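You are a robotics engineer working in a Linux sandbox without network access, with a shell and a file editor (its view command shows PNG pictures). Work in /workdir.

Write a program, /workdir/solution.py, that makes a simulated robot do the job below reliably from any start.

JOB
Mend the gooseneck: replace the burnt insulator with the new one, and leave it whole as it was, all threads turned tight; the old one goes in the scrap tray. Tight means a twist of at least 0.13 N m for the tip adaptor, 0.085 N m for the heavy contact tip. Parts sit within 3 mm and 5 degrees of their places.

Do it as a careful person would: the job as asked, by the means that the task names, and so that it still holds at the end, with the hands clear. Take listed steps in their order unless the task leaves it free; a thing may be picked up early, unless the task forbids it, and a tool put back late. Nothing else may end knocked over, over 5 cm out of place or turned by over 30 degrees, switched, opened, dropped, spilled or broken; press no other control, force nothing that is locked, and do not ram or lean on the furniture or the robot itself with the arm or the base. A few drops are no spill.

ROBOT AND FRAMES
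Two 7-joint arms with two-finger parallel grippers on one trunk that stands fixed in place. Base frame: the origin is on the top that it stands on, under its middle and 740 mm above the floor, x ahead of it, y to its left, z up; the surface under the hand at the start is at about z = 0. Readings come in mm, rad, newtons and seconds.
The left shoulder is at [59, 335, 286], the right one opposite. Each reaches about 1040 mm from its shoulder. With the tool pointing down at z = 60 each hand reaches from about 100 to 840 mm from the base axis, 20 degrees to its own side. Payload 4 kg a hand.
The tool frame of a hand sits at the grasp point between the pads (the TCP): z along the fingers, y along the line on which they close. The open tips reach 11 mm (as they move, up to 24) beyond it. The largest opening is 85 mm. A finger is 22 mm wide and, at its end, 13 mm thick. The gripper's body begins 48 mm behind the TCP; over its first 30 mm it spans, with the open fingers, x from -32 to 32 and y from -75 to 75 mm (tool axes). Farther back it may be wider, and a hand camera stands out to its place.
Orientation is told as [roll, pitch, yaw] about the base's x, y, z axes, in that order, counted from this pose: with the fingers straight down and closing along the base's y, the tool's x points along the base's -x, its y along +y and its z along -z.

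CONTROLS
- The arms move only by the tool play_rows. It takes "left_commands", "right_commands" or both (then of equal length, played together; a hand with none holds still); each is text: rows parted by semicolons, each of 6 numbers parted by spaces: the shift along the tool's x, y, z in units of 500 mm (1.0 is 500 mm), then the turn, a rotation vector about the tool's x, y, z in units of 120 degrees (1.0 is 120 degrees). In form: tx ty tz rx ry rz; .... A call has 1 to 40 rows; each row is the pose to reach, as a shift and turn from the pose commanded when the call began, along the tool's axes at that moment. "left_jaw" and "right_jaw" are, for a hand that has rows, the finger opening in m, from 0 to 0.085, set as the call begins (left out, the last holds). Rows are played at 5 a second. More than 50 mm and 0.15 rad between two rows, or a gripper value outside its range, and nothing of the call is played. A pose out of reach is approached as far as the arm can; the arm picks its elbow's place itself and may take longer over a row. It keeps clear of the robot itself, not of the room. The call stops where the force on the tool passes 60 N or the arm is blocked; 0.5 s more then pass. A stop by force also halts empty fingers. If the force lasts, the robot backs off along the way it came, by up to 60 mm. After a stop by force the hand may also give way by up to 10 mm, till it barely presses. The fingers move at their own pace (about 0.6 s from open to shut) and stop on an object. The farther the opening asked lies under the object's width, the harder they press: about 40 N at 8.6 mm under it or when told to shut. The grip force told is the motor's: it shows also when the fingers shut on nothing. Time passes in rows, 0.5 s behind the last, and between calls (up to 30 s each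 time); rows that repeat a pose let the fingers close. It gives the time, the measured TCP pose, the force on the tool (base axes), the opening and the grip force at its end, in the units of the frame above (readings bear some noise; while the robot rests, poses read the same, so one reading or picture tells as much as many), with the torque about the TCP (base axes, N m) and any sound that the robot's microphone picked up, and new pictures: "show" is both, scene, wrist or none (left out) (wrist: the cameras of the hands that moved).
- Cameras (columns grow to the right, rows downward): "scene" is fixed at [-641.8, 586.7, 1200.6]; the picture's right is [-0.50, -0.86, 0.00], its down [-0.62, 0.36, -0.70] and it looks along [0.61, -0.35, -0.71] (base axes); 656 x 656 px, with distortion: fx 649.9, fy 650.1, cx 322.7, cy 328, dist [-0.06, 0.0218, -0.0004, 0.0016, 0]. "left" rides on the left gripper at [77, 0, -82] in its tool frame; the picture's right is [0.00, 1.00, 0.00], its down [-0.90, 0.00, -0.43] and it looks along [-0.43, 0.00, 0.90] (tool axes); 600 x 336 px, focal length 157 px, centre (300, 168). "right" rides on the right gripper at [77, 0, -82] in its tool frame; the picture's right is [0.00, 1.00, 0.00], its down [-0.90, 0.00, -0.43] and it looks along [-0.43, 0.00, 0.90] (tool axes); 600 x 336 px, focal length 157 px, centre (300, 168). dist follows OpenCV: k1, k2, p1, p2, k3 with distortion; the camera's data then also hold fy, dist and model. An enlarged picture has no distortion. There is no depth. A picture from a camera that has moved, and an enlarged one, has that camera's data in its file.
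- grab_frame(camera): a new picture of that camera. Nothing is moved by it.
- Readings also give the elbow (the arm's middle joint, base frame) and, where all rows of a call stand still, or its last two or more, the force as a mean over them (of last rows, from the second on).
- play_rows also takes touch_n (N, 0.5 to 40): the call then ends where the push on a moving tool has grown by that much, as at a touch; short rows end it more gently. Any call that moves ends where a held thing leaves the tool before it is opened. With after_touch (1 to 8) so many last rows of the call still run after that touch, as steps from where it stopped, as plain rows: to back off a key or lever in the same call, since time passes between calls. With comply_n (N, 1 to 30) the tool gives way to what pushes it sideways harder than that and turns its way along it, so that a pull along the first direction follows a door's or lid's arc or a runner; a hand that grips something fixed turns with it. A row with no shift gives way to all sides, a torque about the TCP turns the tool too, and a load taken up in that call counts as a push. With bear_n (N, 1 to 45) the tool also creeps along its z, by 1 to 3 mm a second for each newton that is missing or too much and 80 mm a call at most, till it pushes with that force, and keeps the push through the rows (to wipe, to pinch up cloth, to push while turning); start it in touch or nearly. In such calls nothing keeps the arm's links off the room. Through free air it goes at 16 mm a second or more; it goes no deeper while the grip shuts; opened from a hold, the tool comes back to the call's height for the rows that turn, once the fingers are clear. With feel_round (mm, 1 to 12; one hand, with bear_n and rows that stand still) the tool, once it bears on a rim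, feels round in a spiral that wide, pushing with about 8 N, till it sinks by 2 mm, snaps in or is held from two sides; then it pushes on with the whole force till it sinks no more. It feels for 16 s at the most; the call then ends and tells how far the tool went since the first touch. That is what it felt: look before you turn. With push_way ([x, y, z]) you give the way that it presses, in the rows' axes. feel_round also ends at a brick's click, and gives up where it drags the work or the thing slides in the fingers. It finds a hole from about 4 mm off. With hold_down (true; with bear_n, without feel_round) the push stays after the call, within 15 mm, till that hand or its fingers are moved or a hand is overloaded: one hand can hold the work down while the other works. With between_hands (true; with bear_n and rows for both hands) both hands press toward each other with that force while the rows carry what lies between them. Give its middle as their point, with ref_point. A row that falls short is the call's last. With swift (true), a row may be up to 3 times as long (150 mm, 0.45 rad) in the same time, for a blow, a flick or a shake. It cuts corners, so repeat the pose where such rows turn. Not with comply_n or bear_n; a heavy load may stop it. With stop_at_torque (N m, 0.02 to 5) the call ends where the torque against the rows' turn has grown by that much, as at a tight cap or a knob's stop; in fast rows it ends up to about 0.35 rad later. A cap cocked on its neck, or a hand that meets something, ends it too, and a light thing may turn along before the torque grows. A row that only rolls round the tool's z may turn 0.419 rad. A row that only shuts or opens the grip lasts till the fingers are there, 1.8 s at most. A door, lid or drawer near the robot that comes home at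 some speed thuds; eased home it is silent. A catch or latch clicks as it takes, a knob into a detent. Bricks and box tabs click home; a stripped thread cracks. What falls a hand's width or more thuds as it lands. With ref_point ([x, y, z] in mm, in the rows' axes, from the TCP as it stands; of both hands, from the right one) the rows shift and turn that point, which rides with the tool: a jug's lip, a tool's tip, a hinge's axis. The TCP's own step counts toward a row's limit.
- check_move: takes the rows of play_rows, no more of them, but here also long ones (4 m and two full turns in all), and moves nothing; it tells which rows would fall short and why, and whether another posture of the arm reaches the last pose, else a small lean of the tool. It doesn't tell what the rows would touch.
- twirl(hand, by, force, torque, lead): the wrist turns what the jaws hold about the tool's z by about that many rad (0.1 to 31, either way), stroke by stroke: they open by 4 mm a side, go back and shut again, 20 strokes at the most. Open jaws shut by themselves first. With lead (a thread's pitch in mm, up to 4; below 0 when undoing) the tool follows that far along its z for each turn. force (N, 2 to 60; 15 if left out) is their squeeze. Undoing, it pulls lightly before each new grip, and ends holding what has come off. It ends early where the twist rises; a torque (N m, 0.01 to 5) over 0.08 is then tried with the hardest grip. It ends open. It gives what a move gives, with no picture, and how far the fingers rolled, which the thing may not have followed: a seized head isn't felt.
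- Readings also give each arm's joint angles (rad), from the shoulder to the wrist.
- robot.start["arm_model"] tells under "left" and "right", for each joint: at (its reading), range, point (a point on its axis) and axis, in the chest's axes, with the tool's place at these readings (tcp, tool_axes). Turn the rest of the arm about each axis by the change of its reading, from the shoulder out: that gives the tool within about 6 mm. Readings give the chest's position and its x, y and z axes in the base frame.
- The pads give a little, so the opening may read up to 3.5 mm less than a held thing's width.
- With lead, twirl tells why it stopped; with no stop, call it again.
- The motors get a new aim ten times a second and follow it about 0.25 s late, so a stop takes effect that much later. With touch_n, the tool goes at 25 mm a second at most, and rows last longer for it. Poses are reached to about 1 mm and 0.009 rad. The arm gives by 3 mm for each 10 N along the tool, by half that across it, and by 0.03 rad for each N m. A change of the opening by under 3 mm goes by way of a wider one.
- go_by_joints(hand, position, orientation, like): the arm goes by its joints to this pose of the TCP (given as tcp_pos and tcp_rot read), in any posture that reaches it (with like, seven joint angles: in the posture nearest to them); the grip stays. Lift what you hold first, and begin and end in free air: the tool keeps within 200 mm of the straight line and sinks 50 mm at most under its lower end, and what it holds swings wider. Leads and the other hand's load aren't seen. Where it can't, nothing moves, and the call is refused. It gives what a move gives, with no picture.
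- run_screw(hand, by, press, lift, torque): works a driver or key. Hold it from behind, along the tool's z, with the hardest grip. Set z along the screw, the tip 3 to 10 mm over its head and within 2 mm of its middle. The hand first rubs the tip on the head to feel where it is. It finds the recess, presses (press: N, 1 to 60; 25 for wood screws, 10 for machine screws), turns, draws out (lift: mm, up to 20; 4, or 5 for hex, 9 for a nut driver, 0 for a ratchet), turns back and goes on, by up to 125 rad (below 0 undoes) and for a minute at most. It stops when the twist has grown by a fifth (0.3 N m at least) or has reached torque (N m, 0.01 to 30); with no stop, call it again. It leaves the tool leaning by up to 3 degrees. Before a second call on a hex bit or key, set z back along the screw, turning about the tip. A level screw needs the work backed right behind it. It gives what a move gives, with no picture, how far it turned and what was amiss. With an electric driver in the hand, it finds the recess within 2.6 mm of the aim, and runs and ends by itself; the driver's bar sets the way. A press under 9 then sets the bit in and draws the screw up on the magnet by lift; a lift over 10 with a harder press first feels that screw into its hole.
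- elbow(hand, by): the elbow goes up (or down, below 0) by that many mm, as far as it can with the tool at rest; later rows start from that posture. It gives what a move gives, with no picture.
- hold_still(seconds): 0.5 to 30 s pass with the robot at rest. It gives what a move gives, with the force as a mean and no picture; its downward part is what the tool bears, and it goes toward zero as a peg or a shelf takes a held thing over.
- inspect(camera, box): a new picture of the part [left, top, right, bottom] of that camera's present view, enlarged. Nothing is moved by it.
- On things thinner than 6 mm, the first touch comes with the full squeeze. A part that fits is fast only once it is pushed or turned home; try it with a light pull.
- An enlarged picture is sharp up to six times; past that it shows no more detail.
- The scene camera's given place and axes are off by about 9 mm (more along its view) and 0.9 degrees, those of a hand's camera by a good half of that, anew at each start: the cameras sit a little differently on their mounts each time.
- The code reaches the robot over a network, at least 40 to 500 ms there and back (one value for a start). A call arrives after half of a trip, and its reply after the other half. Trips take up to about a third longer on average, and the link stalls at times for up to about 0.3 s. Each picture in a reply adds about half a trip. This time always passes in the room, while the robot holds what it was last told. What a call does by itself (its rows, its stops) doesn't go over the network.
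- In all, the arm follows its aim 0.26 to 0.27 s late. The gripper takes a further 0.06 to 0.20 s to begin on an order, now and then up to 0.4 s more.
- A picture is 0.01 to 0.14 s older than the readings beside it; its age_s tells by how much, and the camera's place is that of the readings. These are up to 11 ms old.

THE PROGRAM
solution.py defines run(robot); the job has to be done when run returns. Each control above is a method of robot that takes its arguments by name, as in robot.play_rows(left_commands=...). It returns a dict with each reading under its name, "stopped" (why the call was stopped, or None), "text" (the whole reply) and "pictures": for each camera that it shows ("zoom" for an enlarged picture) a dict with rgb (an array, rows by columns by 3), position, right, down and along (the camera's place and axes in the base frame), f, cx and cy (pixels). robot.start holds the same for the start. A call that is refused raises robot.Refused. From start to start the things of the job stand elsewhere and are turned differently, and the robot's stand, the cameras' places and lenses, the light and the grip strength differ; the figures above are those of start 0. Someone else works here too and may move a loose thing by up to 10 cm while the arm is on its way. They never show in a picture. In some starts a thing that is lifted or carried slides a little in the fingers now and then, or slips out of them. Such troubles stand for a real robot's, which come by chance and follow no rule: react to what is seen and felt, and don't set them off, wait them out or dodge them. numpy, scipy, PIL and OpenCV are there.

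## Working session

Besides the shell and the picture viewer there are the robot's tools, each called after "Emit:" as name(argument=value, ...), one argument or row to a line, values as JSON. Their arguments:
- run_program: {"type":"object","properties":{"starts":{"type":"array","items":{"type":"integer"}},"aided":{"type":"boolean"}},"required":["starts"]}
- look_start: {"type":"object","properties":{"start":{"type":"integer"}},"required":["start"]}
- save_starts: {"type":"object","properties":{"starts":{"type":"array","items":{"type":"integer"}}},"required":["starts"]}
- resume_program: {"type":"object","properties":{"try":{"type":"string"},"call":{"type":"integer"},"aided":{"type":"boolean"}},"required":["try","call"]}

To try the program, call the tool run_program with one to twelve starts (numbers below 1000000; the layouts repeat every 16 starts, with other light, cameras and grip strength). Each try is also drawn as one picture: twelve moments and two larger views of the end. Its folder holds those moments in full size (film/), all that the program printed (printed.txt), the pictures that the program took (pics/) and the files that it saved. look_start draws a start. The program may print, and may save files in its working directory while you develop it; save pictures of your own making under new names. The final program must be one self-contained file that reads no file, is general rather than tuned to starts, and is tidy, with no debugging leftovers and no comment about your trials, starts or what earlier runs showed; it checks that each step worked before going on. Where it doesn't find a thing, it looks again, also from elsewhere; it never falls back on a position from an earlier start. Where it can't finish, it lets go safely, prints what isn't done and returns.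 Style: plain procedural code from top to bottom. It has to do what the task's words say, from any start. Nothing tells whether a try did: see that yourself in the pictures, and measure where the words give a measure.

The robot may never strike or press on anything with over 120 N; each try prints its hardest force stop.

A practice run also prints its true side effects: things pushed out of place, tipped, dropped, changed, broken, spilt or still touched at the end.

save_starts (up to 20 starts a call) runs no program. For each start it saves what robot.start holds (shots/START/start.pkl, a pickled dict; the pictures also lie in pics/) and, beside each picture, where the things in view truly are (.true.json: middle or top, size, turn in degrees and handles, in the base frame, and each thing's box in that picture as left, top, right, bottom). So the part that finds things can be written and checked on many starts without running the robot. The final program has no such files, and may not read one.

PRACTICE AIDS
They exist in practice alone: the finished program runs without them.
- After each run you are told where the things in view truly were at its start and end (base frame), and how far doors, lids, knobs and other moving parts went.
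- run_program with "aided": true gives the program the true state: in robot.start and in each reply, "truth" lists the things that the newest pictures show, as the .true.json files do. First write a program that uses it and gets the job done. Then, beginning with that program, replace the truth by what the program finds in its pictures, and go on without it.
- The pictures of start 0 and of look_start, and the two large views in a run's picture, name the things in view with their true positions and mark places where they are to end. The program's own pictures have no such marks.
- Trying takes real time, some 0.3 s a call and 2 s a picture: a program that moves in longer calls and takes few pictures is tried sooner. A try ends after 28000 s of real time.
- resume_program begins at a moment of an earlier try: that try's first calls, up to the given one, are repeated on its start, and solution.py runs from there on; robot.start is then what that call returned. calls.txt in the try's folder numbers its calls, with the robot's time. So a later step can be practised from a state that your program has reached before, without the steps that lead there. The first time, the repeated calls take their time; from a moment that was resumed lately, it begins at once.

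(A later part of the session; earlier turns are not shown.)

```bash
cd /workdir && cat src/2_see.py
```

```text
# ---------------------------------------------------------------- pictures

def log_colour(rgb):
    level = np.log(cv2.GaussianBlur(rgb.astype(np.float32), (0, 0), 0.6) + 6)
    return np.dstack([level[..., 0] - level[..., 1], level[..., 2] - level[..., 1], level.mean(-1)])


def wood_colour(views):
    """The bench's colour as one camera sees it: the large, mildly warm share of its pictures."""
    colours = np.concatenate([view.colour[::3, ::3].reshape(-1, 3) for view in views])
    warmth = colours[:, 0] - colours[:, 1]
    chosen = (warmth > 0.05) & (warmth < 0.6)
    for _ in range(4):
        if not chosen.any():
            raise Setback('the bench is not in sight')
        wood = np.median(colours[chosen], 0)
        chosen = np.abs(warmth - wood[0] + wood[1]) < 0.1
    return wood


def make_view(hand, picture):
    return SimpleNamespace(
        hand=hand, colour=log_colour(picture['rgb']), f=picture['f'],
        position=np.array(picture['position'], float),
        centre=np.array([picture['cx'], picture['cy']]) - 0.5,
        axes=np.column_stack([picture['right'], picture['down'], picture['along']]))


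def look(hand):
    view = make_view(hand, call('grab_frame', camera=hand)['pictures'][hand])
    S.views.append(view)
    return view


def zoom(hand, point, size):
    """An enlarged view, about that many mm high, around the point."""
    first, (position, axes) = S.first_view[hand]
    now, now_axes = tool(hand)
    turn = now_axes @ axes.T
    view = SimpleNamespace(hand=hand, f=first.f, centre=first.centre, axes=turn @ first.axes,
                           position=now + turn @ (first.position - position))
    whole = np.array(first.colour.shape[1::-1])
    share = np.clip(size * view.f / np.linalg.norm(point - view.position) / whole[1], 1 / 6, 0.9)
    half = np.round(whole * share / 2).astype(int)
    middle = np.clip(project(view, point), half, whole - half).astype(int)
    box = np.r_[middle - half, middle + half].tolist()
    return make_view(hand, call('inspect', camera=hand, box=box)['pictures']['zoom'])


def mask(view, colour):
    low, high = (np.array(COLOURS[colour]).T + S.wood[view.hand]).astype(float)
    return cv2.inRange(view.colour, low, high).astype(np.float32) / 255


def camera(view, mount=None):
    """Place and axes of a view's camera, with the error of its mount taken out."""
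    mount = S.mount[view.hand] if mount is None else mount
    return view.position + view.axes @ mount[:3], view.axes @ Rotation.from_rotvec(mount[3:]).as_matrix()


def project(view, points, mount=None):
    position, axes = camera(view, mount)
    seen = (points - position) @ axes
    return seen[..., :2] / np.maximum(seen[..., 2:], 1e-2) * view.f + view.centre


def sample(image, pixels, border_mode=cv2.BORDER_CONSTANT):
    pixels = np.clip(pixels, -9, 9999).astype(np.float32)
    return cv2.remap(image, pixels[..., 0], pixels[..., 1], cv2.INTER_LINEAR, borderMode=border_mode)


# ---------------------------------------------------------------- large things on the bench

def layer(views, colour, height):
    """For each cell at that height, the share of the views that show the colour there."""
    points = np.dstack([GRID, np.full(GRID.shape[:2], float(height))])
    hits, count = 0, 0
    for view in views:
        pixels = project(view, points)
        open_view = np.ones(view.colour.shape[:2], np.float32)
        open_view[200:] = 0  # the hand's own fingers
        hits += sample(mask(view, colour) * open_view, pixels)
        count += sample(open_view, pixels)
    return hits / (count + 0.3)


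def match(views, pattern, yaws, least, near=None, reach=0):
    """The site at which a pattern of (colour, weight, points) fits best, if it scores enough."""
    pad = 60
    layers = {(colour, z): np.pad(layer(views, colour, z), pad)
              for colour, _, points in pattern for z in set(points[:, 2])}
    rows, columns = GRID.shape[:2]
    allowed = True if near is None else apart(GRID, near) < reach
    best, best_score = None, least
    for yaw in yaws:
        score = np.zeros((rows, columns), np.float32)
        for colour, weight, points in pattern:
            shifts = np.round(placed(points, (0, 0, yaw))[:, :2] / CELL).astype(int) + pad
            for (i, j), z in zip(shifts, points[:, 2]):
                score += weight / len(points) * layers[colour, z][i:i + rows, j:j + columns]
        score *= allowed
        cell = np.unravel_index(np.argmax(score), score.shape)
        if score[cell] > best_score:
            best, best_score = np.r_[GRID[cell], yaw], score[cell]
    return best


def find_gooseneck(views, near=None):
    """Site of the nozzle's axis, found by the black plate and its blue block."""
    rim = border(-40, 114, 37, 10)
    pattern = [('plate', 0.3, rim), ('wood', -0.6, rim), ('wood', 0.3, border(-56, 130, 53, 0)),
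               ('blue', 0.4, lattice([60, 70, 80], [-15, 0, 15], [35]))]
    yaws = np.arange(0, TURN, 0.05) if near is None else near[2] + np.arange(-0.2, 0.2, 0.01)
    return match(views, pattern, yaws, 0.35, near, 30)


def find_tray(views):
    pattern = [('yellow', 1.0, np.vstack([border(-54, 54, 39, 15), border(-25, 25, 15, 15)])),
               ('yellow', -1.0, border(-78, 78, 63, 15))]
    return match(views, pattern, np.arange(0, np.pi, 0.1), 0.35, S.neck, 650)


def tray_is_there(view):
    """Whether the view shows the tray's floor, and no wood, where the tray is taken to be."""
    floor = placed(lattice(np.linspace(-45, 45, 7), np.linspace(-30, 30, 5), [4]), S.tray)
    yellow, wood = (sample(mask(view, colour), project(view, floor[None])).mean() for colour in ('yellow', 'wood'))
    return yellow > 0.4 and wood < 0.1


def on_sheet(across, rises):
    """Points on the leaflet's leaning sheet, counted from the middle of its lower edge."""
    grid = lattice(across, rises)
    return np.column_stack([grid[:, 0], 0.5 * grid[:, 1], grid[:, 1]])


def find_leaflet(views):
    """Site of the leaflet, which stands behind the gooseneck and faces the same way."""
    inside = on_sheet(np.linspace(-200, 200, 9), [10, 90, 170, 250])
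    before = lattice(np.linspace(-200, 200, 9), [-12], [0])
    beside = on_sheet([-225, 225], [10, 90, 170])
    pattern = [('white', 0.6, inside), ('wood', -1.0, inside), ('wood', 0.3, before), ('wood', 0.1, beside)]
    return match(views, pattern, S.neck[2] + np.arange(-0.6, 0.6, 0.03), 0.3, S.neck, 480)


def mark_bare(views):
    """Notes the cells at which these views show the bare bench."""
    points = np.dstack([GRID, np.zeros(GRID.shape[:2])])
    for view in views:
        wood = cv2.erode(mask(view, 'wood'), np.ones((3, 3)))
        S.bare |= sample(wood, project(view, points)) > 0.9


def find_bench_ends():
    """Notes where the bare bench ends: at the wall behind the gooseneck and at the front edge."""
    S.forward = toward(S.neck[2] - np.pi / 2)
    S.wall, S.front = np.percentile(GRID[S.bare] @ S.forward[:2], [1, 99]) + [15, 0]


def floor_at(points):
    """Height of what a part would rest on there."""
    heights = 10.0 * within(points, S.neck, -48, 122, 45)
    return heights if S.tray is None else np.where(within(points, S.tray, -65, 65, 50), 4.0, heights)


# ---------------------------------------------------------------- the parts in pictures

def axis_of(places):
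    heading, lean = places[..., 3], places[..., 4]
    return np.stack([np.sin(lean) * np.cos(heading), np.sin(lean) * np.sin(heading), np.cos(lean)], -1)


def length_of(name):
    return PARTS[name].shape[-1][2]


def radius_of(name):
    return max(stretch[1] for stretch in PARTS[name].shape)


def is_ring(name):
    return length_of(name) < 2 * radius_of(name)


def point_on(places, height):
    return places[..., :3] + height * axis_of(places)


def moved_along(places, distance):
    return np.concatenate([point_on(places, distance), places[..., 3:]], -1)


def stands(place):
    return np.cos(place[4]) > 0.7


def on_neck(place):
    return place[2] > 100


def contour(name, standing):
    """Points on a part's outline: height, radius, angle from the camera's side, the outward
    direction (along the radius, along the axis) and the colour within."""
    part = PARTS[name]
    _, _, top, top_radius, top_colour = part.shape[-1]
    foot, foot_radius, _, _, foot_colour = part.shape[0]
    circle, half = np.arange(0, TURN, TURN / 20), np.linspace(-1.3, 1.3, 8)
    points = [(top, part.bore, a, -1, 0, top_colour) for a in circle if standing and part.bore]
    if standing and name == 'nozzle':  # its sides mirror the bench, only the rim shows
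        return points + [(top, top_radius, a, 1, 0, top_colour) for a in circle]
    flank, top_side = (FLANK, 0) if name == 'nozzle' else (0, np.pi)  # its end faces mirror it too
    points += [(top - 0.3, top_radius - 0.3 - flank, top_side + a, 1, 1, top_colour) for a in half]
    points += [(foot + 0.3, foot_radius - 0.3 - flank, a, 1, -1, foot_colour) for a in half]
    for low, low_radius, high, high_radius, colour in part.shape:
        for share in np.linspace(0.15, 0.85, 3 + int(high - low) // 12):
            height, radius = low + share * (high - low), low_radius + share * (high_radius - low_radius)
            points += [(height, radius - flank, a, 1, 0, colour) for a in (-np.pi / 2, np.pi / 2)]
    return points


def likeness(view, name, places, span):
    """From 0 to 1 for each place: how well the part's outline, looked at span mm to both
    sides, parts its own colour from another one."""
    points = contour(name, stands(places[0]))
    height, radius, angle, outward, onward = (np.array([p[k] for p in points])[:, None] for k in range(5))
    colours = np.array([p[5] for p in points])
    eye = camera(view)[0]
    if name == 'nozzle' and not stands(places[0]):
        span += FLANK
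    reach = max(1.2, span * view.f / np.linalg.norm(point_on(places, length_of(name)).mean(0) - eye))
    image = cv2.GaussianBlur(view.colour, (0, 0), 0.45 * reach)
    masks = {colour: cv2.GaussianBlur(mask(view, colour), (0, 0), 0.45 * reach) for colour in set(colours)}
    scores = []
    for batch in np.array_split(places, len(places) // 4000 + 1):
        axis = axis_of(batch)[:, None]
        sight = eye - point_on(batch, length_of(name) / 2)[:, None]
        facing = (sight * axis).sum(-1, keepdims=True)
        near_side = unit(sight - facing * axis) * np.where((facing > 0) | (name == 'nozzle'), 1, -1)
        radial = np.cos(angle) * near_side + np.sin(angle) * np.cross(axis, near_side)
        edge = batch[:, None, :3] + height * axis + radius * radial
        pixels = project(view, edge)
        normal = reach * unit(project(view, edge + 0.1 * (outward * radial + onward * axis)) - pixels)
        inner, outer = (sample(image, pixels + side * normal, cv2.BORDER_REPLICATE) for side in (-1, 1))
        step = np.tanh(np.linalg.norm(outer - inner, axis=-1) / 0.3)
        for colour, own in masks.items():
            step[:, colours == colour] *= sample(own, (pixels - normal)[:, colours == colour])
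        scores.append(step.mean(1))
    return np.concatenate(scores)


def fit(view, name, places, span=1.0):
    """The best of these places, bettered in the ways in which the part can move, and its likeness."""
    moves = [Z] if on_neck(places[0]) else [X, Y] if stands(places[0]) else [X, Y, 0.06 * YAW]
    return refine(view, name, places, moves, span)


def refine(view, name, places, moves, span=1.0):
    steps = lattice(*[[-1, 0, 1]] * len(moves)) @ np.array(moves)
    middle = length_of(name) / 2
    for scale in (span, span, 1, 1, 0.5, 0.5, 0.25, 0.25, 0.12):
        scores = likeness(view, name, places, max(0.6, scale))
        best = places[np.argmax(scores)]
        places = moved_along(moved_along(best, middle) + scale * steps, -middle)
    return best, scores.max()


def right_way_round(view, place):
    """The lying nozzle's place, turned end for end if its waist isn't on the side of its foot."""
    across = np.arange(-16, 16, 0.25)[:, None] * toward(place[3] + np.pi / 2)
    cuts = point_on(place, np.arange(18.5, 62)[:, None])[:, None] + across + 6 * UP
    widths = np.convolve(sample(mask(view, 'steel'), project(view, cuts)).sum(1), np.ones(5), 'valid')
    if np.argmin(widths) > len(widths) / 2:
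        return moved_along(place, length_of('nozzle')) + np.pi * YAW
    return place


def around(place, reach, step, turns=(0,)):
    """Places on a square about this one."""
    shifts = np.arange(-reach, reach + 0.01, step)
    return place + lattice(shifts, shifts, [0], turns, [0])


def calibrate(views, name, places):
    """Sets a camera's mount from views of one part, which each of them saw at a place of its
    own. Gives the part's true place and the largest misfit that is left."""
    top = length_of(name) * axis_of(places[0])
    pixels = [project(view, point_on(place, length_of(name))) for view, place in zip(views, places)]

    def misfit(guess):
        point = np.r_[guess[:2], places[0][2]] + top
        errors = [(project(view, point, guess[2:]) - pixel) / view.f * np.linalg.norm(point - view.position)
                  for view, pixel in zip(views, pixels)]
        return np.r_[np.ravel(errors), 0.2 * guess[2:5] / 3.5, 0.2 * guess[5:] / 0.006]

    result = least_squares(misfit, np.r_[places[0][:2], np.zeros(6)], x_scale=[1] * 5 + [0.005] * 3)
    S.mount[views[0].hand] = result.x[2:]
    return np.r_[result.x[:2], places[0][2:]], np.abs(result.fun[:-6]).max()
```

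```bash
cd /workdir && cat src/3_move.py
```

```text
# ---------------------------------------------------------------- moving an arm

def frame(pose):
    return Rotation.from_euler('ZY', pose[3:5]).as_matrix() @ DOWN


def fingers(yaw, pitch):
    """The way in which the fingers point."""
    return frame([0, 0, 0, yaw, pitch])[:, 2]


def tool(hand):
    """Measured place and axes of the TCP."""
    axes = Rotation.from_euler('xyz', S.read[hand + '_tcp_rot']).as_matrix() @ DOWN
    return np.array(S.read[hand + '_tcp_pos'], float), axes


def bearing(hand, point):
    return np.arctan2(point[1] - SHOULDER[hand][1], point[0] - SHOULDER[hand][0])


def pose_at(hand, point, yaw, pitch=0.0):
    """A pose whose yaw is wound as the wrist has to take it."""
    return np.r_[point[:3], bearing(hand, point) + (yaw - bearing(hand, point)) % TURN, pitch]


def take_measured_aim(hand):
    position, axes = tool(hand)
    yaw = np.arctan2(-axes[0, 1], axes[1, 1])
    S.aim[hand] = pose_at(hand, position, yaw, np.arctan2(-axes[:, 2] @ toward(yaw), -axes[2, 2]))
    S.axes[hand] = axes


def rows_along(start, way, step, turn=0.14):
    rows = []
    for end in way:
        change = end - start
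        count = int(np.ceil(max(np.linalg.norm(change[:3]) / step, np.linalg.norm(change[3:]) / turn, 1e-9)))
        rows += [start + change * (index + 1) / count for index in range(count)]
        start = end
    return rows


def commands(hand, rows):
    lines, last = [], np.zeros(3)
    for row in rows:
        turn = Rotation.from_matrix(S.axes[hand].T @ frame(row)).as_rotvec()
        if np.linalg.norm(turn - last) > np.pi:
            turn -= TURN * unit(turn)
        last = turn
        shift = (row[:3] - S.aim[hand][:3]) @ S.axes[hand]
        lines.append(' '.join('%.6f' % value for value in np.r_[shift / 500, turn / (TURN / 3)]))
    return {hand + '_commands': '; '.join(lines)}


def play(hand, way, step=40, jaw=None, **options):
    """Moves through these poses. Tells whether the move ended early."""
    if jaw is not None:
        options[hand + '_jaw'] = jaw / 1000
    rows = rows_along(S.aim[hand], way, step)
    for first in range(0, len(rows), 40):
        batch, start = rows[first:first + 40], S.aim[hand]
        reply = call('play_rows', **commands(hand, batch), **options)
        stopped, short = reply['stopped'] or '', 'out of reach' in reply['text']
        if "row's line" in reply['text']:
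            line = batch[-1] - start
            share = (tool(hand)[0] - start[:3]) @ line[:3] / (line[:3] @ line[:3] + 1e-9)
            S.aim[hand] = start + share * line
            S.axes[hand] = frame(S.aim[hand])
        elif stopped or short or 'bear_n' in options:
            take_measured_aim(hand)
        else:
            S.aim[hand], S.axes[hand] = batch[-1], frame(batch[-1])
            sag = tool(hand)[0][2] - batch[-1][2]
            settled = len(batch) > 1 and np.allclose(*batch[-2:]) and abs(reply[hand + '_force'][2]) < 3
            if settled and abs(sag) > 2.5:  # a push leaves the commanded pose deeper than it reads
                S.aim[hand] = batch[-1] + sag * Z
        if 'left the tool' in stopped and S.load[hand]:
            raise Setback('the %s slipped out of the fingers' % lose(hand))
        if 'limit' in stopped or 'blocked' in stopped:
            raise Setback('the %s arm was held up' % hand)
        if stopped or short:
            return True
    return False


def shift(hand, change, step=40, **options):
    return play(hand, [S.aim[hand] + change], step, **options)


def set_jaw(hand, width):
    """Gives the opening that the fingers come to."""
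    play(hand, [S.aim[hand]], jaw=width)
    return S.read[hand + '_grip_width']


def first_short_row(hand, rows):
    """Index of the first of these poses that the arm would not get to, or None."""
    text = call('check_move', **commands(hand, rows))['text']
    if 'every row is in reach' in text:
        return None
    row = re.search(r'row (\d+)', text)
    return int(row.group(1)) - 1 if row else 0


def lower(hand, goal, beyond, step):
    """Goes over the goal and straight down. Gives the height left if something is touched, else 0."""
    play(hand, [S.aim[hand] + (goal[:2] - tool(hand)[0][:2]) @ np.array([X, Y])] * 2)
    stopped = shift(hand, (goal[2] - beyond - S.aim[hand][2]) * Z, step, touch_n=3)
    return tool(hand)[0][2] - goal[2] if stopped else 0


# ---------------------------------------------------------------- keeping clear

def balls(points, radius):
    return np.column_stack([points, np.full(len(points), radius)])


def clutter():
    """Points on the rims of all that hides the bench and is none of the known things."""
    rim = GRID[(cv2.dilate(S.bare.astype(np.uint8), np.ones((3, 3))) > 0) & ~S.bare]
    unknown = ~within(rim, S.neck, -63, 137, 60) & (apart(rim, S.neck) < 700)
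    unknown &= rim @ S.forward[:2] < S.front - 10
    if S.tray is not None:
        unknown &= ~within(rim, S.tray, -85, 85, 70)
    return np.vstack([np.insert(rim[unknown], 2, z, axis=1) for z in (12, 38)])


def obstacles(hand, target=None):
    """What is in a hand's way, as balls (x, y, z, radius), without what is right at the target."""
    plate = lattice(np.linspace(-42, 116, 14), np.linspace(-39, 39, 7), [7])
    block = lattice(np.linspace(36, 79, 5), np.linspace(-18, 18, 4), [34])
    neck = np.vstack([np.linspace([45, 0, 45], [0, 0, 95], 7), [[0, 0, 108]]])
    mast = lattice([0], [0], np.arange(20, 400, 20))
    column = np.linspace([1, 1, 0], [1, 1, 1], 13) * SHOULDER[other(hand)]
    things = [balls(placed(plate, S.neck), 7), balls(placed(block, S.neck), 9),
              balls(placed(neck, S.neck), 17), balls(mast, 27), balls(column[:3], 46),
              balls(column[3:], 36), balls(clutter(), 3)]
    if S.leaflet is not None:
        sheet = on_sheet(np.linspace(-215, 215, 19), np.linspace(5, 255, 12))
        things.append(balls(placed(sheet, S.leaflet), 18))
    if S.tray is not None:
        things.append(balls(placed(border(-63, 63, 48, 21, 16), S.tray), 5))
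    for name, place in S.place.items():
        if target is None or apart(place, target) > 5:
            heights = np.linspace(radius_of(name) / 2, length_of(name) - radius_of(name) / 2, 6)
            things.append(balls(point_on(place, heights[:, None]), radius_of(name)))
    things = np.vstack(things)
    return things if target is None or not on_neck(target) else things[apart(things, target) > 20]


def room(hand, poses, jaw, things, slack=0):
    """The least distance from the hand, at any of these poses, to the things, the bench and
    the wall, which counts as that much farther off."""
    half = jaw / 2
    boxes = [((-20, -half - 35, -48), (20, half + 35, -14)), ((-34, -70, -85), (34, 70, -48)),
             ((-62, -46, -370), (45, 46, -70)), ((40, -22, -120), (108, 22, -72)),
             ((40, -50, -180), (103, 50, -140)), ((-11, -half - 14, -14), (11, half + 14, 24))]
    load = S.load[hand]
    if load:
        ends = np.array([load.foot, load.foot + length_of(load.name) * load.axis])
        girth = radius_of(load.name) * np.sqrt(np.maximum(1 - load.axis ** 2, 0))
        boxes.append((ends.min(0) - girth, ends.max(0) + girth + SLIDE * UP))
    middle, size = np.mean(boxes, 1), np.ptp(boxes, axis=1) / 2
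    least = np.inf
    for pose in poses:
        axes = frame(pose)
        near = things[np.linalg.norm(things[:, :3] - pose[:3] + 140 * axes[:, 2], axis=1) < 300]
        outside = np.abs(((near[:, :3] - pose[:3]) @ axes)[:, None] - middle) - size
        gaps = np.linalg.norm(np.maximum(outside, 0), axis=-1) - near[:, 3:]
        least = min(least, gaps.min(initial=np.inf))
        for normal, offset in ((UP, 0), (S.forward, S.wall - slack)):
            gaps = pose[:3] @ normal - offset + middle @ (normal @ axes) - size @ np.abs(normal @ axes)
            least = min(least, gaps[:5].min())  # the fingertips may come down to the bench
        if least < 0:
            break
    return least


def in_reach(hand, pose):
    wrist = pose[:3] - 309 * frame(pose)[:, 2]
    roll = pose[3] - bearing(hand, wrist)
    return (250 < np.linalg.norm(wrist - SHOULDER[hand]) < 728 and apart(pose, SHOULDER[hand]) > 120
            and 0.3 < roll < TURN - 0.3)


def ranked(hand, poses, jaw, target=None):
    """Those of the poses that are in reach and have room above them, the handiest first, and of
    those that are turned alike only the one with most room."""
    things, best = obstacles(hand, target), {}
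    low, high = S.window if target is not None and on_neck(target) else (-np.inf, np.inf)
    for pose in poses:
        if in_reach(hand, pose) and low + 0.35 < pose[3] < high - 0.35:
            gap = min(room(hand, [pose + rise * Z for rise in (0, 20, 45)], jaw, things), 15)
            cost = 0.4 * abs(pose[3] - S.aim[hand][3]) + 6 * abs(pose[4]) - 0.2 * gap
            turn = tuple(pose[3:].round(2))
            if gap > 2 and (turn not in best or cost < best[turn][0] - 0.3):
                best[turn] = cost, pose
    return [pose for _, pose in sorted(best.values(), key=lambda pair: pair[0])]


def swing(hand, start, end, bulge):
    """Poses from start to end on an arc round the arm's base, bulging sideways by that angle."""
    ends = np.array([[apart(pose, SHOULDER[hand]), bearing(hand, pose), *pose[2:]] for pose in (start, end)])
    arc = np.linspace(*ends, len(rows_along(start, [end], 33)) + 1 + round(20 * abs(bulge)))
    arc += bulge * np.sin(np.linspace(0, np.pi, len(arc)))[:, None] * [0, 1, 0, 1, 0]
    return [np.r_[SHOULDER[hand][:2] + radius * toward(angle)[:2], rest] for radius, angle, *rest in arc]


def route(hand, goal, end, jaw, things):
    """A clear way to the end pose, from which the hand can go on to the goal, or None."""
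    start, checks = S.aim[hand], 0
    slack = max(13, 16 - room(hand, [start + 300 * Z], jaw, things[:0]))  # no height gets it off the wall
    for bulge in (0, 0.3, -0.3):
        for height in (0, 110, 160, 210, 260, 295, 330, 370):
            arc = swing(hand, *(pose + max(height - pose[2], 0) * Z for pose in (start, end)), bulge)
            if height and height <= min(start[2], end[2]) or room(hand, arc, jaw, things, slack) < 15:
                continue
            rows = rows_along(start, arc + [end], 40)
            rows = rows[:-1:len(rows) // 38 + 1] + [end, goal]
            short, checks = first_short_row(hand, rows), checks + 1
            if short is None:
                return arc + [end, end]
            if short >= len(rows) - 2 or checks == 4:
                return None
            if checks % 2 == 0:
                break
    return None


def raise_elbow(hand):
    """Brings the elbow back on top, as it may meet the wall when it swings out sideways."""
    position, axes = tool(hand)
    line = unit(position - 309 * axes[:, 2] - SHOULDER[hand])
    upper_arm = np.array(S.read[hand + '_elbow']) - SHOULDER[hand]
    out = upper_arm - (upper_arm @ line) * line
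    missing = np.linalg.norm(out) * np.linalg.norm(line[:2]) - out[2]
    if abs(out @ unit(np.cross(line, UP))) > 70:
        call('elbow', hand=hand, by=float(missing))


def travel(hand, goals, above=0, jaw=None):
    raise_elbow(hand)
    things, width = obstacles(hand), max(jaw or 0, S.read[hand + '_grip_width'])
    for goal in goals[:30]:
        way = abs(goal[3] - S.aim[hand][3]) < 4.7 and route(hand, goal, goal + above * Z, width, things)
        if way:
            S.resting[hand] = False
            if not play(hand, way, jaw=jaw):
                S.arrival[hand] = goal
                return goal
    return None


def retreat(hand):
    """Brings a low hand high up and to half its reach, from where it gets on most easily. It starts
    on the very line by which it came down, as that may be the only one clear of the robot itself."""
    if S.aim[hand][2] > 340:
        return False
    if apart(S.arrival[hand], S.aim[hand]) < 10:
        play(hand, [np.r_[S.arrival[hand][:2], S.aim[hand][2:]]])
    angle = bearing(hand, S.aim[hand])
    poses = [np.r_[SHOULDER[hand][:2] + 420 * toward(angle + turn)[:2], 360, yaw + turn, 0]
             for turn in (0.3 * OUTWARD[hand], 0) for yaw in (angle + np.pi, S.aim[hand][3])]
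    return travel(hand, poses) is not None


def go(hand, goals, above=0, jaw=None):
    """Brings the hand, clear of all things, that far above the first of the goals that it can get
    to. Gives that goal, or None."""
    if not goals:
        return None
    if not S.resting[other(hand)]:
        rest(other(hand))
    if abs(S.read[hand + '_joint angles'][2]) > 1.7:  # wound up, which narrows the wrist's range
        rest(hand)
    goal = travel(hand, goals, above, jaw)
    return travel(hand, goals, above, jaw) if goal is None and retreat(hand) else goal


def overhead(hand, point, height=290, roll=np.pi):
    """Poses high over the point, or as near to it as the arm gets, by preference at that roll."""
    point = point[:2] + max(S.wall + 110 - point[:2] @ S.forward[:2], 0) * S.forward[:2]
    angle = bearing(hand, point)
    radius = np.clip(apart(point, SHOULDER[hand]), 260, 650)
    spot = SHOULDER[hand][:2] + radius * toward(angle)[:2]
    return [np.r_[spot, height, angle + turn, 0] for turn in sorted(ROLLS, key=lambda turn: abs(turn - roll))]


def parking_pose(hand, turn, radius):
    angle = bearing(hand, S.neck) + OUTWARD[hand] * turn
    return np.r_[SHOULDER[hand][:2] + radius * toward(angle)[:2], 440, angle + np.pi, 0]


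def rest(hand):
    """Draws the arm back out of the other one's way. The helper, whose base may be close to the
    gooseneck, goes on to lean away from it."""
    retreat(hand)
    poses = [parking_pose(hand, 1.5, 230), parking_pose(hand, 2.7, 420)]
    if hand == S.worker or room(hand, poses, 85, obstacles(hand)) < 30:
        poses = [parking_pose(hand, 0, 230)]
    for pose in poses:
        call('go_by_joints', hand=hand, position=pose[:3].tolist(),
             orientation=[0, 0, (pose[3] + np.pi) % TURN - np.pi],
             like=[OUTWARD[hand] * (np.pi - pose[3]), 0, 0, 1.4, 0, 1.76, 0])
    take_measured_aim(hand)
    S.resting[hand] = True
```

```bash
cd /workdir && sed -n 1,345p src/4_job.py
```

```text
# ---------------------------------------------------------------- finding the parts

def home_of(name):
    return np.array([S.neck[0], S.neck[1], PARTS[name].home, 0, 0])


def note_place(name, place):
    S.place[name] = S.last_seen[name] = place
    if not on_neck(place):  # the bench under a known part counts as free
        S.bare |= apart(GRID, point_on(place, length_of(name) / 2)) < 30


def lose(hand):
    """Notes that the hand's part is gone and where to look for it. Gives its name."""
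    name, S.load[hand] = S.load[hand].name, None
    S.last_seen[name] = np.r_[tool(hand)[0][:2], 0, 0, 0]
    return name


def close_view(hand, name, place):
    return zoom(hand, point_on(place, length_of(name) * (0.7 if stands(place) else 0.5)), 70 if stands(place) else 60 + length_of(name))


def postures(name, centre, reach, step):
    """Places at which the part could stand round a point, and those at which it could lie."""
    centre = np.r_[centre[:2], 0, 0, 0]
    headings = np.arange(0, np.pi if is_ring(name) else TURN, 0.2)
    standing, lying = around(centre, reach, step), around(centre + np.pi / 2 * PITCH, reach, 2 * step, headings)
    standing[:, 2], lying[:, 2] = floor_at(standing), floor_at(lying) + radius_of(name)
    return [standing, moved_along(lying, -length_of(name) / 2)]


def spot_part(view, name, kinds, span):
    """The best place of these kinds for the part in the view, and by how much it is like enough."""
    fits = [fit(view, name, places, span) for places in kinds if len(places)]
    found, score = max(fits, key=lambda pair: pair[1])
    if on_neck(found):
        return np.maximum(found, home_of(name)), score - SURE
    return found, score - PARTS[name].sure


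def confirm(hand, name):
    """Looks closely where the part is taken to be, and notes its place, or that it isn't there."""
    place = S.place.pop(name)
    if on_neck(place):
        kinds = [home_of(name) + np.arange(-2, 22)[:, None] * Z]
    elif is_ring(name):
        kinds = postures(name, point_on(place, length_of(name) / 2), 12, 1.5)
    else:
        kinds = [around(place, 12, 1.5, [0] if stands(place) else [-0.2, -0.1, 0, 0.1, 0.2])]
    found, margin = spot_part(close_view(hand, name, place), name, kinds, 1.0)
    if margin > 0:
        note_place(name, found)
    return margin > 0


def with_neighbours(point):
    """The point, and those of six round it that are near the bare bench."""
    points = [point[:3] + 200 * toward(angle) for angle in HEX * np.arange(6)]
    return [point[:3]] + [point for point in points if S.bare[apart(GRID, point) < 110].any()]


def open_bench(hand, name, eye):
    """The cells at which a lost part may be found: on the bench, plate or tray, not behind one of
    the known things as seen from the eye, and not where a search was misled before."""
    cells = cv2.dilate(S.bare.astype(np.uint8), np.ones((7, 7) if is_ring(name) else (1, 1)))
    cells |= floor_at(GRID) > 0
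    things = obstacles(hand)
    for ball in things[(things[:, 3] >= 9) & (things[:, 2] < eye[2] - 60)]:
        scale = (eye[2] - 10) / (eye[2] - ball[2])
        cells &= apart(GRID, eye + scale * (ball[:3] - eye)) > scale * (ball[3] + 3)
    for point in S.followed:
        cells &= apart(GRID, point) > 25
    return cells > 0


def scan(hand, name, station):
    """Looks for the part on the gooseneck and on the bench round a point."""
    view = look(hand)
    mark_bare([view])
    cells, finds = open_bench(hand, name, view.position), []
    for centre in with_neighbours(station):
        kinds = [places[cells[cell_of(point_on(places, length_of(name) / 2))]]
                 for places in postures(name, centre, 126, 2)]
        kinds.append(home_of(name) + np.arange(0, 22)[:, None] * Z)
        finds.append(spot_part(zoom(hand, np.r_[centre[:2], 20], 330), name, kinds, 2.5))
    found, margin = max(finds, key=lambda pair: pair[1])
    if margin <= 0:
        return False
    if name == 'nozzle' and not stands(found):
        view = close_view(hand, name, found)
        found = right_way_round(view, fit(view, name, around(found, 6, 1.5))[0])
    S.place[name] = found
    return confirm(hand, name)


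def search(name):
    """Looks for the part round where it was last seen, from several sides, and then from farther off."""
    last = S.last_seen[name]
    stations = [(last, roll) for roll in (np.pi, 1.6, 4.7)]
    stations += [(point, np.pi) for point in with_neighbours(last)[1:]]
    for station, roll in stations:
        hands = sorted((S.worker, other(S.worker)), key=lambda hand: apart(station, SHOULDER[hand]) > 800)
        for hand in hands:
            if go(hand, overhead(hand, station, 290, roll), jaw=85) is not None:
                if scan(hand, name, station):
                    S.followed.append(point_on(S.place[name], length_of(name) / 2))
                    return
                break
    S.followed = []
    raise Setback('the %s is not to be seen' % name)


def align_camera(hand, name):
    """Finds the error of the camera's mount by looking at one part from several sides."""
    start, views, places = S.aim[hand], [], []
    for rise, turn in ((45, 0), (45, 1), (20, -1), (0, 1), (0, 0)):
        goals = [np.r_[S.place[name][:2], start[2:]] + rise * Z + share * turn * YAW for share in (1, 0.6)]
        if go(hand, goals) is None:
            continue
        view = close_view(hand, name, S.place[name])
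        moves = [X, Y] if stands(S.place[name]) else [X, Y, 0.06 * YAW]
        found, score = refine(view, name, around(S.place[name], 24, 1), moves)
        if score > SURE:
            views, places, S.place[name] = views + [view], places + [found], found
        if rise:
            look(hand)
    if len(views) < 4:
        raise Setback('the %s is not clearly seen' % name)
    place = calibrate(views, name, places)[0]
    place, misfit = calibrate(views, name, [refine(view, name, around(place, 2, 1), moves)[0] for view in views])
    if misfit > 1.5:
        raise Setback('the views of the %s disagree' % name)
    note_place(name, place)
    S.aligned.add(hand)


def look_round(hand):
    rolls = (1.05, np.pi, 5.24)
    angle = bearing(hand, S.aim[hand])
    for roll in rolls[::1 if S.aim[hand][3] - angle < np.pi else -1]:
        pose = np.r_[S.aim[hand][:3], angle + roll, 0]
        if first_short_row(hand, rows_along(S.aim[hand], [pose], 40, 1.0)) is None:
            play(hand, [pose, pose])
            look(hand)
    S.wood[hand] = wood_colour([view for view in S.views if view.hand == hand])


def find_the_gooseneck():
    for hand in HANDS:
        again = hand in S.wood  # then it looks from somewhere else than before
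        angle = bearing(hand, S.aim[hand]) - OUTWARD[hand] * 0.3 * again
        radius = min(apart(S.aim[hand], SHOULDER[hand]), 450)  # so that the camera clears the wall
        pose = np.r_[SHOULDER[hand][:2] + radius * toward(angle)[:2], S.aim[hand][2:]]
        if apart(pose, S.aim[hand]) > 10 and first_short_row(hand, [pose]) is None:
            play(hand, [pose])
        look_round(hand)
    S.neck = find_gooseneck(S.views)
    if S.neck is None:
        raise Setback('the gooseneck is not in sight')
    mark_bare(S.views)
    find_bench_ends()
    S.worker = min(HANDS, key=lambda hand: abs(apart(S.neck, SHOULDER[hand]) - 520))
    S.carriers = S.worker, other(S.worker)


def measure_the_gooseneck():
    hand = S.worker
    note_place('nozzle', home_of('nozzle'))
    if go(hand, overhead(hand, S.neck, 245, np.pi + OUTWARD[hand] * 1.6), jaw=50) is None:
        raise Setback('the gooseneck is out of reach')
    align_camera(hand, 'nozzle')
    site = find_gooseneck(S.views, S.neck)
    S.neck = np.r_[S.place['nozzle'][:2], S.neck[2] if site is None else site[2]]
    S.hex = S.neck[2]
    for name in ('guard', 'head', 'burnt insulator'):
        note_place(name, home_of(name))
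    S.window = [wrist_limit(hand, -1), wrist_limit(hand, 1)]
    S.tray, S.leaflet = find_tray(S.views), find_leaflet(S.views)
    mark_bare(S.views)
    find_bench_ends()
    red = match(S.views, [('red', 1.0, border(-5, 5, 5, 10, 3))], [0], 0.15, S.neck, 450)
    S.last_seen['new insulator'] = np.r_[S.neck[:2], 0, 0, 0]
    if red is not None:
        note_place('new insulator', np.r_[red[:2], 0, 0, 0])


def wrist_limit(hand, sense):
    """The farthest yaw to which the hand can turn over the gooseneck in that sense."""
    end = bearing(hand, S.neck) + ROLLS[-(sense > 0)]
    for height in (165, 205, 290):
        start = np.r_[S.neck[:2], height, S.aim[hand][3], 0]
        rows = [start] + rows_along(start, [start + (end - start[3]) * YAW], 40, 0.15)
        short = first_short_row(hand, rows)
        end = rows[-1 if short is None else max(short - 2, 0)][3]
    return end


# ---------------------------------------------------------------- picking up and setting down

def opening(name):
    return 2 * radius_of(name) + 15


def hover_height(name):
    return max(55, length_of(name) + 40 - PARTS[name].grip)


def overlap(name):
    """How far the fingers reach down the standing part, and so how far it can slide in them."""
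    return length_of(name) + 24 - PARTS[name].grip


def standing_grasps(hand, name, place, plain):
    """Poses for gripping a standing part: plain ones from straight above, or also those for
    tight places, which lean or take the part near the pads' edge."""
    rolls, pitches, offsets = (ROLLS, [0], [0]) if plain else (FINE_ROLLS, PITCHES, [0, -6, 6])
    yaws = S.hex + HEX * np.arange(6) if name == 'head' else bearing(hand, place) + rolls
    poses = []
    for yaw, pitch, offset in lattice(yaws, pitches, offsets):
        pads = point_on(place, PARTS[name].grip - 16 + 2.5 * bool(pitch)) + offset * toward(yaw)
        poses.append(pose_at(hand, pads - 16 * fingers(yaw, pitch), yaw, pitch))
    return poses


def lying_grasps(hand, name, place, plain):
    """Poses for gripping a lying part. In the plain ones the hand leans over its top end, so that
    it leans back once the part stands; the others mostly serve to carry it elsewhere."""
    tilts = lattice([0, np.pi], PITCHES)
    if plain:
        tilts = [(0, 0.9), (0, 1.05), (np.pi, -0.55), (np.pi, -0.67), (np.pi, -0.8)]
    poses = []
    for side, pitch in tilts:
        lean = pitch * np.cos(side)
        height = place[2] - radius_of(name) + 2 + 24 * np.cos(lean) + 11 * abs(np.sin(lean))
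        along = PARTS[name].waist - 8.5 + 24 * np.sin(lean) + 11 * np.cos(lean)
        for offset in (0,) if plain or is_ring(name) else (0, -12, 12):
            point = point_on(place, along + offset)
            poses.append(pose_at(hand, np.r_[point[:2], height], place[3] + side, pitch))
    return poses


def grasps(hand, name, place, plain):
    return (standing_grasps if stands(place) else lying_grasps)(hand, name, place, plain)


def easy_to_grip(hand, name, place):
    return bool(ranked(hand, grasps(hand, name, place, True), opening(name)))


def approach(name, user):
    """Brings a hand over the part, by preference its user. Gives the hand, the kind of its grasp
    and which of that kind it is."""
    place = S.place[name]
    for hand in (user, other(user)):
        for plain in (True,) if on_neck(place) else (True, False):
            poses = grasps(hand, name, place, plain)
            goal = go(hand, ranked(hand, poses, opening(name), place), hover_height(name), opening(name))
            if goal is not None:
                return hand, plain, [pose is goal for pose in poses].index(True)
    for neighbour, spot in S.place.items():
        taller = stands(spot) and (length_of(neighbour) > length_of(name) or not stands(place))
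        if taller and not on_neck(spot) and not in_tray(neighbour) and apart(spot, place) < SPACING:
            set_down(grab(neighbour, S.worker), S.worker)
            raise Setback('the %s stood in the way of the %s' % (neighbour, name))
    del S.place[name]
    raise Setback('no hand can get at the %s' % name)


def hover(name, user):
    """Ends with a hand over the part, which it has just seen. Gives the hand and its grasp."""
    for _ in range(5):
        if name not in S.place:
            search(name)
        expected = S.place[name]
        hand, plain, index = approach(name, user)
        if hand not in S.aligned:
            try:
                align_camera(hand, name)
            except Setback:
                del S.place[name]
                raise
        elif confirm(hand, name):
            place = S.place[name]
            if apart(place, expected) < 4 and axis_of(place) @ axis_of(expected) > 0.9:
                goal = grasps(hand, name, place, plain)[index]
                if first_short_row(hand, [goal + hover_height(name) * Z, goal]) is None:
                    return hand, goal
    raise Setback('the %s is not where it seems to be' % name)


def grab(name, user):
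    """Grips the part and lifts it. Gives the hand that has it."""
    hand, goal = hover(name, user)
    place = S.place[name]
    play(hand, [np.r_[S.aim[hand][:3], goal[3:]]])
    if lower(hand, goal, 0, 4) > 3:
        raise Setback('the fingers met something beside the %s' % name)
    width = PARTS[name].width if stands(place) else 2 * radius_of(name)
    if abs(set_jaw(hand, 0) - width) > 2:
        raise Setback('the %s is not rightly between the fingers' % name)
    if name == 'head' and on_neck(place):
        unscrew(hand)
        place = np.r_[place[:2], tool(hand)[0][2] - PARTS[name].grip, 0, 0]
    position, axes = tool(hand)
    S.load[hand] = SimpleNamespace(name=name, foot=(place[:3] - position) @ axes * [1, 0, 1],
                                   axis=unit(axis_of(place) @ frame(S.aim[hand]) * [1, 0, 1]))
    del S.place[name]
    S.followed = []
    play(hand, rows_along(S.aim[hand], [S.aim[hand] + 12 * Z], 4) +
         [S.aim[hand] + (PARTS[name].draw if on_neck(place) else 35) * Z], 12)
    check_load(hand)
    return hand


def check_load(hand):
    if S.read[hand + '_grip_width'] < 8:
        raise Setback('the %s is no longer in the fingers' % lose(hand))


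def upright_pitch(hand):
    """The hand's pitch at which the part in it stands upright."""
    axis = S.load[hand].axis
    return np.arctan2(axis[0], -axis[2])


def holding_pose(hand, point, height, yaw, pitch):
    """The pose that brings the held part's axis, at that height over its foot, to the point."""
    load = S.load[hand]
    return pose_at(hand, point[:3] - frame([0, 0, 0, yaw, pitch]) @ (load.foot + height * load.axis), yaw, pitch)


def upright_poses(hand, place):
    return [holding_pose(hand, place, 0, bearing(hand, place) + roll, upright_pitch(hand)) for roll in ROLLS]


def held_place(hand, pose):
    load, axes = S.load[hand], frame(pose)
    axis = axes @ load.axis
    return np.r_[pose[:3] + axes @ load.foot, np.arctan2(axis[1], axis[0]), np.arccos(np.clip(axis[2], -1, 1))]


def release(hand, place):
    """Lets the part go at that place and rises. Tells whether it is then seen there."""
```

```bash
cd /workdir && sed -n 346,680p src/4_job.py
```

```text
    name, S.load[hand] = S.load[hand].name, None
    if name == 'head':
        S.hex = S.aim[hand][3]
    set_jaw(hand, opening(name))
    note_place(name, place)
    play(hand, [S.aim[hand] + hover_height(name) * Z] * 2, 15)
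    return confirm(hand, name)


def free_spots(hands, old_place):
    """Points on the bare bench that these hands can get at, the handiest first."""
    clear = cv2.distanceTransform(S.bare.astype(np.uint8), cv2.DIST_L2, 5) * CELL
    free = (clear > 28) & (apart(GRID, S.neck) > 110) & (apart(GRID, old_place) > 50)
    cost = apart(GRID, S.neck) - 2 * np.minimum(clear, 60)
    for hand in hands:
        free &= np.abs(apart(GRID, SHOULDER[hand]) - 475) < 190
    for name, place in S.place.items():
        distance = apart(GRID, point_on(place, length_of(name) / 2))
        free &= distance > 95
        cost += 3 * np.maximum(SPACING - distance, 0) * (not on_neck(place))
    if S.tray is not None:
        free &= ~within(GRID, S.tray, -100, 100, 85)
    for column, distance in ((SHOULDER['left'], 220), (SHOULDER['right'], 220), (0 * UP, 170)):
        cost += 4 * np.maximum(distance - apart(GRID, column), 0)
    if len(hands) == 1 and S.tray is not None and apart(S.tray, SHOULDER[S.worker]) > 650:
        cost += 100 * (apart(GRID, S.tray) < 300)  # the way to the tray is kept for handing over
    spots = []
    while free.any() and len(spots) < 25:
        spots.append(np.r_[GRID[free][np.argmin(cost[free])], 0, 0, 0])
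        free &= apart(GRID, spots[-1]) > 35
    return spots


def set_down(hand, user):
    """Puts the held part on a free spot for its user: upright if the grip allows, else lying
    so that it can be righted there."""
    name = S.load[hand].name
    upright = abs(upright_pitch(hand)) < 1.1
    for spot in free_spots({hand, user}, S.last_seen[name]):
        if upright:
            poses = upright_poses(hand, spot) if easy_to_grip(user, name, spot) else []
        else:
            pitch = upright_pitch(hand) - np.copysign(np.pi / 2, upright_pitch(hand))
            poses = [holding_pose(hand, spot[:3] + radius_of(name) * UP, PARTS[name].waist,
                                  bearing(hand, spot) + roll, pitch) for roll in ROLLS]
            poses = [pose for pose in poses if easy_to_grip(user, name, held_place(hand, pose))]
        goal = go(hand, ranked(hand, poses, opening(name))[:6], 25 + SLIDE)
        if goal is not None:
            check_load(hand)
            if lower(hand, goal, 16, 2.5) < overlap(name):
                return release(hand, held_place(hand, goal))
            shift(hand, 40 * Z, 15)
            S.bare &= apart(GRID, spot) > 15
    raise Setback('there is no free spot for the %s' % name)


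def take(name, user, righting=True):
    """Ends with the part in its user's fingers, if need be by way of a spot on the bench."""
    for _ in range(4):
        hand = grab(name, user)
        if hand == user and (not righting or abs(upright_pitch(hand)) < 0.05):
            return
        set_down(hand, user)
    raise Setback('the %s could not be gripped upright' % name)


# ---------------------------------------------------------------- the threads

def flats_yaw(sense, offset=0.0):
    """The first yaw, going through the wrist's range in that sense, at which the pads meet the
    head's flats, or lie by that offset to them."""
    start = S.window[sense < 0]
    return start + sense * ((sense * (S.hex + offset - start)) % HEX)


def check_turn(hand, sense):
    """Where the last turn in that sense fell short, notes that the wrist's range ends there."""
    if 'out of reach' in S.read['text']:
        S.window[sense > 0] = S.aim[hand][3] - 0.15 * sense
        raise Setback('the wrist does not turn that far')


def stroke(hand, sense, **options):
    """Grips the tip anew and turns it by up to half a turn; sense 1 undoes.
    Tells whether the twist stopped it."""
    start = flats_yaw(sense)
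    play(hand, [S.aim[hand], np.r_[S.aim[hand][:3], start, 0]], jaw=26)
    check_turn(hand, -sense)
    if abs(set_jaw(hand, 0) - PARTS['head'].width) > 2:
        raise Setback('the contact tip is not between the fingers')
    turn = np.clip(S.window[sense > 0] - start, -np.pi, np.pi)
    lowest = PARTS['head'].home + PARTS['head'].grip
    rise = np.clip(S.aim[hand][2] + LEAD * turn / TURN, lowest, lowest + THREAD) - S.aim[hand][2]
    stopped = shift(hand, turn * YAW + rise * Z, **options)
    S.hex = S.aim[hand][3]
    check_turn(hand, sense)
    return stopped


def unscrew(hand):
    """Turns the gripped head till a light pull lifts it."""
    for _ in range(24):
        before = S.aim[hand]
        if not shift(hand, 5 * Z, 1.5, touch_n=4) and abs(S.read[hand + '_force'][2]) < 4:
            return
        play(hand, [before])
        stroke(hand, 1)
    raise Setback('the head does not come out')


def loosen_adaptor():
    """Breaks the adaptor loose, so that the tip stays tight in it as the head is unscrewed.
    The pads reach only its corners, as the diffuser above it is wider than its flats."""
    hand, goal = hover('head', S.worker)
    for offset in (0, 0.3, -0.3):
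        start = flats_yaw(1, HEX / 2 - 0.15 + offset)
        play(hand, [np.r_[S.aim[hand][:3], start, 0]])
        if lower(hand, np.r_[goal[:2], PARTS['head'].home + 36], 0, 4) > 3:
            raise Setback('the fingers met something beside the head')
        gripped = set_jaw(hand, 0) > 18.75
        if gripped:
            shift(hand, 0.26 * YAW)
            shift(hand, 0.26 * YAW)
            gripped = S.read[hand + '_grip_width'] > 18.75
        set_jaw(hand, opening('head'))
        if gripped:
            S.hex = S.aim[hand][3] - HEX / 2 + 0.15
            shift(hand, 70 * Z, 15)
            return
    raise Setback('the pads slip on the adaptor')


def screw_in_head():
    hand, goal = hover('head', S.worker)
    if lower(hand, goal, 0, 4) > 3:
        raise Setback('the fingers met something beside the head')
    for _ in range(24):
        if stroke(hand, -1, stop_at_torque=0.1) and tighten(hand):
            break
    else:
        raise Setback('the head does not get tight')
    set_jaw(hand, opening('head'))
    play(hand, [S.aim[hand] + 55 * Z] * 2, 15)
    if not confirm(hand, 'head') or abs(S.place['head'][2] - PARTS['head'].home) > 2.5:
        raise Setback('the head is not home')


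def tighten(hand):
    """Turns on in small steps. Tells whether the twist got high enough. It is read right after
    each step, as the pads creep, and as a mean over three steps, as it is noisy."""
    twists = []
    while len(twists) < 24 and S.aim[hand][3] - 0.07 > S.window[0]:
        shift(hand, -0.07 * YAW)
        twists.append(S.read[hand + '_moment'][2])
        if S.read[hand + '_grip_width'] < 13:  # the pads still lie on the flats
            S.hex = S.aim[hand][3]
        check_turn(hand, -1)
        if sum(twists[-3:]) > 3 * TIGHT:
            return True
    return False


# ---------------------------------------------------------------- the steps of the job

def take_off(name):
    if name in S.place and not on_neck(S.place[name]) and stands(S.place[name]):
        return
    take(name, S.worker)
    if not set_down(S.worker, S.worker):
        raise Setback('the %s is not where it was put' % name)


def in_tray(name):
    known = name in S.place and S.tray is not None
    return known and not on_neck(S.place[name]) and within(S.place[name], S.tray, -65, 65, 50)


def tray_poses(hand, height):
    """Poses that bring what is that far beyond the TCP to the middle of the tray."""
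    return [pose_at(hand, np.r_[S.tray[:2], 14] - height * fingers(yaw, pitch), yaw, pitch)
            for yaw, pitch in lattice(bearing(hand, S.tray) + ROLLS, PITCHES)]


def look_for_tray(hand):
    """Notes the tray's site as seen from over it, or else from the bench around."""
    centre = S.neck if S.tray is None else S.tray
    for station in with_neighbours(centre):
        if go(hand, overhead(hand, station, 260)) is not None:
            site = find_tray([look(hand)])
            if site is not None:
                S.tray = site
                return
    raise Setback('the scrap tray is not in sight')


def scrap_burnt_insulator():
    name = 'burnt insulator'
    if S.tray is None:
        look_for_tray(S.worker)
    if name not in S.place:
        search(name)
    if in_tray(name):
        return
    hands = [hand for hand in S.carriers if ranked(hand, tray_poses(hand, 18), opening(name))]
    if not hands:
        S.tray = None
        raise Setback('the scrap tray is out of reach')
    hand = hands[0]
    take(name, hand, righting=False)
    for _ in range(3):
        goal = go(hand, ranked(hand, tray_poses(hand, 18), opening(name)), 90)
        if goal is None:
            S.carriers = other(hand), hand
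            set_down(hand, other(hand))
            raise Setback('the %s hand does not get to the tray' % hand)
        if tray_is_there(look(hand)):
            break
        look_for_tray(hand)
    else:
        raise Setback('the scrap tray is not where it seems to be')
    check_load(hand)
    if lower(hand, goal, 8, 3) > 10:
        S.tray = None
        raise Setback('the hand met something over the tray')
    if not release(hand, np.r_[held_place(hand, S.aim[hand])[:2], 4, 0, 0]):
        search(name)
    if not in_tray(name):
        raise Setback('the burnt insulator is not in the tray')


def push_home(hand, name, goal):
    """Lowers the held part onto its seat, feeling round where it catches. Tells whether it went on."""
    down = (-UP @ S.axes[hand]).tolist()
    if lower(hand, goal, 3, 2.5) > (3 if name == 'nozzle' else 1.5):
        play(hand, [S.aim[hand]] * 3, feel_round=4, bear_n=10, push_way=down)
    if name == 'nozzle':
        play(hand, [S.aim[hand]] * 14, bear_n=15, push_way=down)
        if S.read[hand + '_force'][2] < 10:
            return False
    return tool(hand)[0][2] - goal[2] < (2.5 if name == 'head' else overlap(name) - 2)


def put_on(name):
    """Sets the part on the gooseneck; the head as far as the start of its thread."""
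    hand = S.worker
    seat = home_of(name) + (THREAD * Z if name == 'head' else 0)
    take(name, hand)
    goal = go(hand, ranked(hand, upright_poses(hand, seat), opening(name), seat), PARTS[name].draw)
    if goal is None:
        raise Setback('the hand does not get over the gooseneck')
    check_load(hand)
    if not push_home(hand, name, goal):
        play(hand, [np.r_[goal[:2], S.aim[hand][2] + 12, goal[3:]]] * 2, 4)
        check_load(hand)
        if not push_home(hand, name, goal):
            raise Setback('the %s does not go on' % name)
    if not release(hand, seat) or S.place[name][2] - seat[2] > 2.5:
        raise Setback('the %s does not sit in its place' % name)


def back_off():
    """After a setback: sets down what is held and lifts the hand clear."""
    for hand in HANDS:
        if S.neck is None or S.resting[hand]:
            continue
        if S.load[hand]:
            check_load(hand)
            shift(hand, np.clip(290 - S.aim[hand][2], 0, PARTS[S.load[hand].name].draw) * Z, 12)
            set_down(hand, hand)
        else:
            set_jaw(hand, np.clip(S.read[hand + '_grip_width'], 46, 85))
            shift(hand, np.clip(260 - S.aim[hand][2], 0, 70) * Z, 15)


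def persist(step, *arguments):
    """Tries a step several times. Tells whether it got done."""
    for attempt in range(7):
        try:
            if attempt:
                back_off()
            step(*arguments)
            return True
        except (Setback, S.robot.Refused) as setback:
            print('Setback:', setback)
    return False


def clear_hands():
    """Lets go of what is held, on the bench below if nowhere else, and draws the arms back."""
    for hand in HANDS:
        if S.load[hand]:
            lower(hand, np.r_[S.aim[hand][:2], 25], 0, 2.5)
            release(hand, held_place(hand, S.aim[hand]))
        if S.neck is not None and not S.resting[hand]:
            rest(hand)


def begin(robot):
    S.robot, S.read = robot, dict(robot.start)
    S.aim, S.axes, S.wood, S.place, S.last_seen = {}, {}, {}, {}, {}
    S.neck = S.tray = S.leaflet = None
    S.views, S.followed, S.aligned = [], [], set()
    S.bare = np.zeros(GRID.shape[:2], bool)
    S.mount = {hand: np.zeros(6) for hand in HANDS}
    S.load = dict.fromkeys(HANDS)
    S.resting = dict.fromkeys(HANDS, False)
    S.first_view = {hand: (make_view(hand, robot.start['pictures'][hand]), tool(hand)) for hand in HANDS}
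    for hand in HANDS:
        take_measured_aim(hand)
    S.arrival = dict(S.aim)


def run(robot):
    begin(robot)
    steps = [('find the gooseneck', find_the_gooseneck),
             ('measure the gooseneck', measure_the_gooseneck),
             ('take off the nozzle', take_off, 'nozzle'),
             ('take off the spatter guard', take_off, 'guard'),
             ('loosen the tip adaptor', loosen_adaptor),
             ('unscrew the adaptor with diffuser and tip', take_off, 'head'),
             ('put the burnt insulator in the scrap tray', scrap_burnt_insulator),
             ('put on the new insulator', put_on, 'new insulator'),
             ('set in the adaptor with diffuser and tip', put_on, 'head'),
             ('turn the threads tight', screw_in_head),
             ('put on the spatter guard', put_on, 'guard'),
             ('push on the nozzle', put_on, 'nozzle')]
    while steps and persist(*steps[0][1:]):
        steps.pop(0)
    if steps:
        persist(back_off)
    persist(clear_hands)
    print('Not done: %s.' % '; '.join(step[0] for step in steps) if steps else 'The gooseneck is mended.')
```

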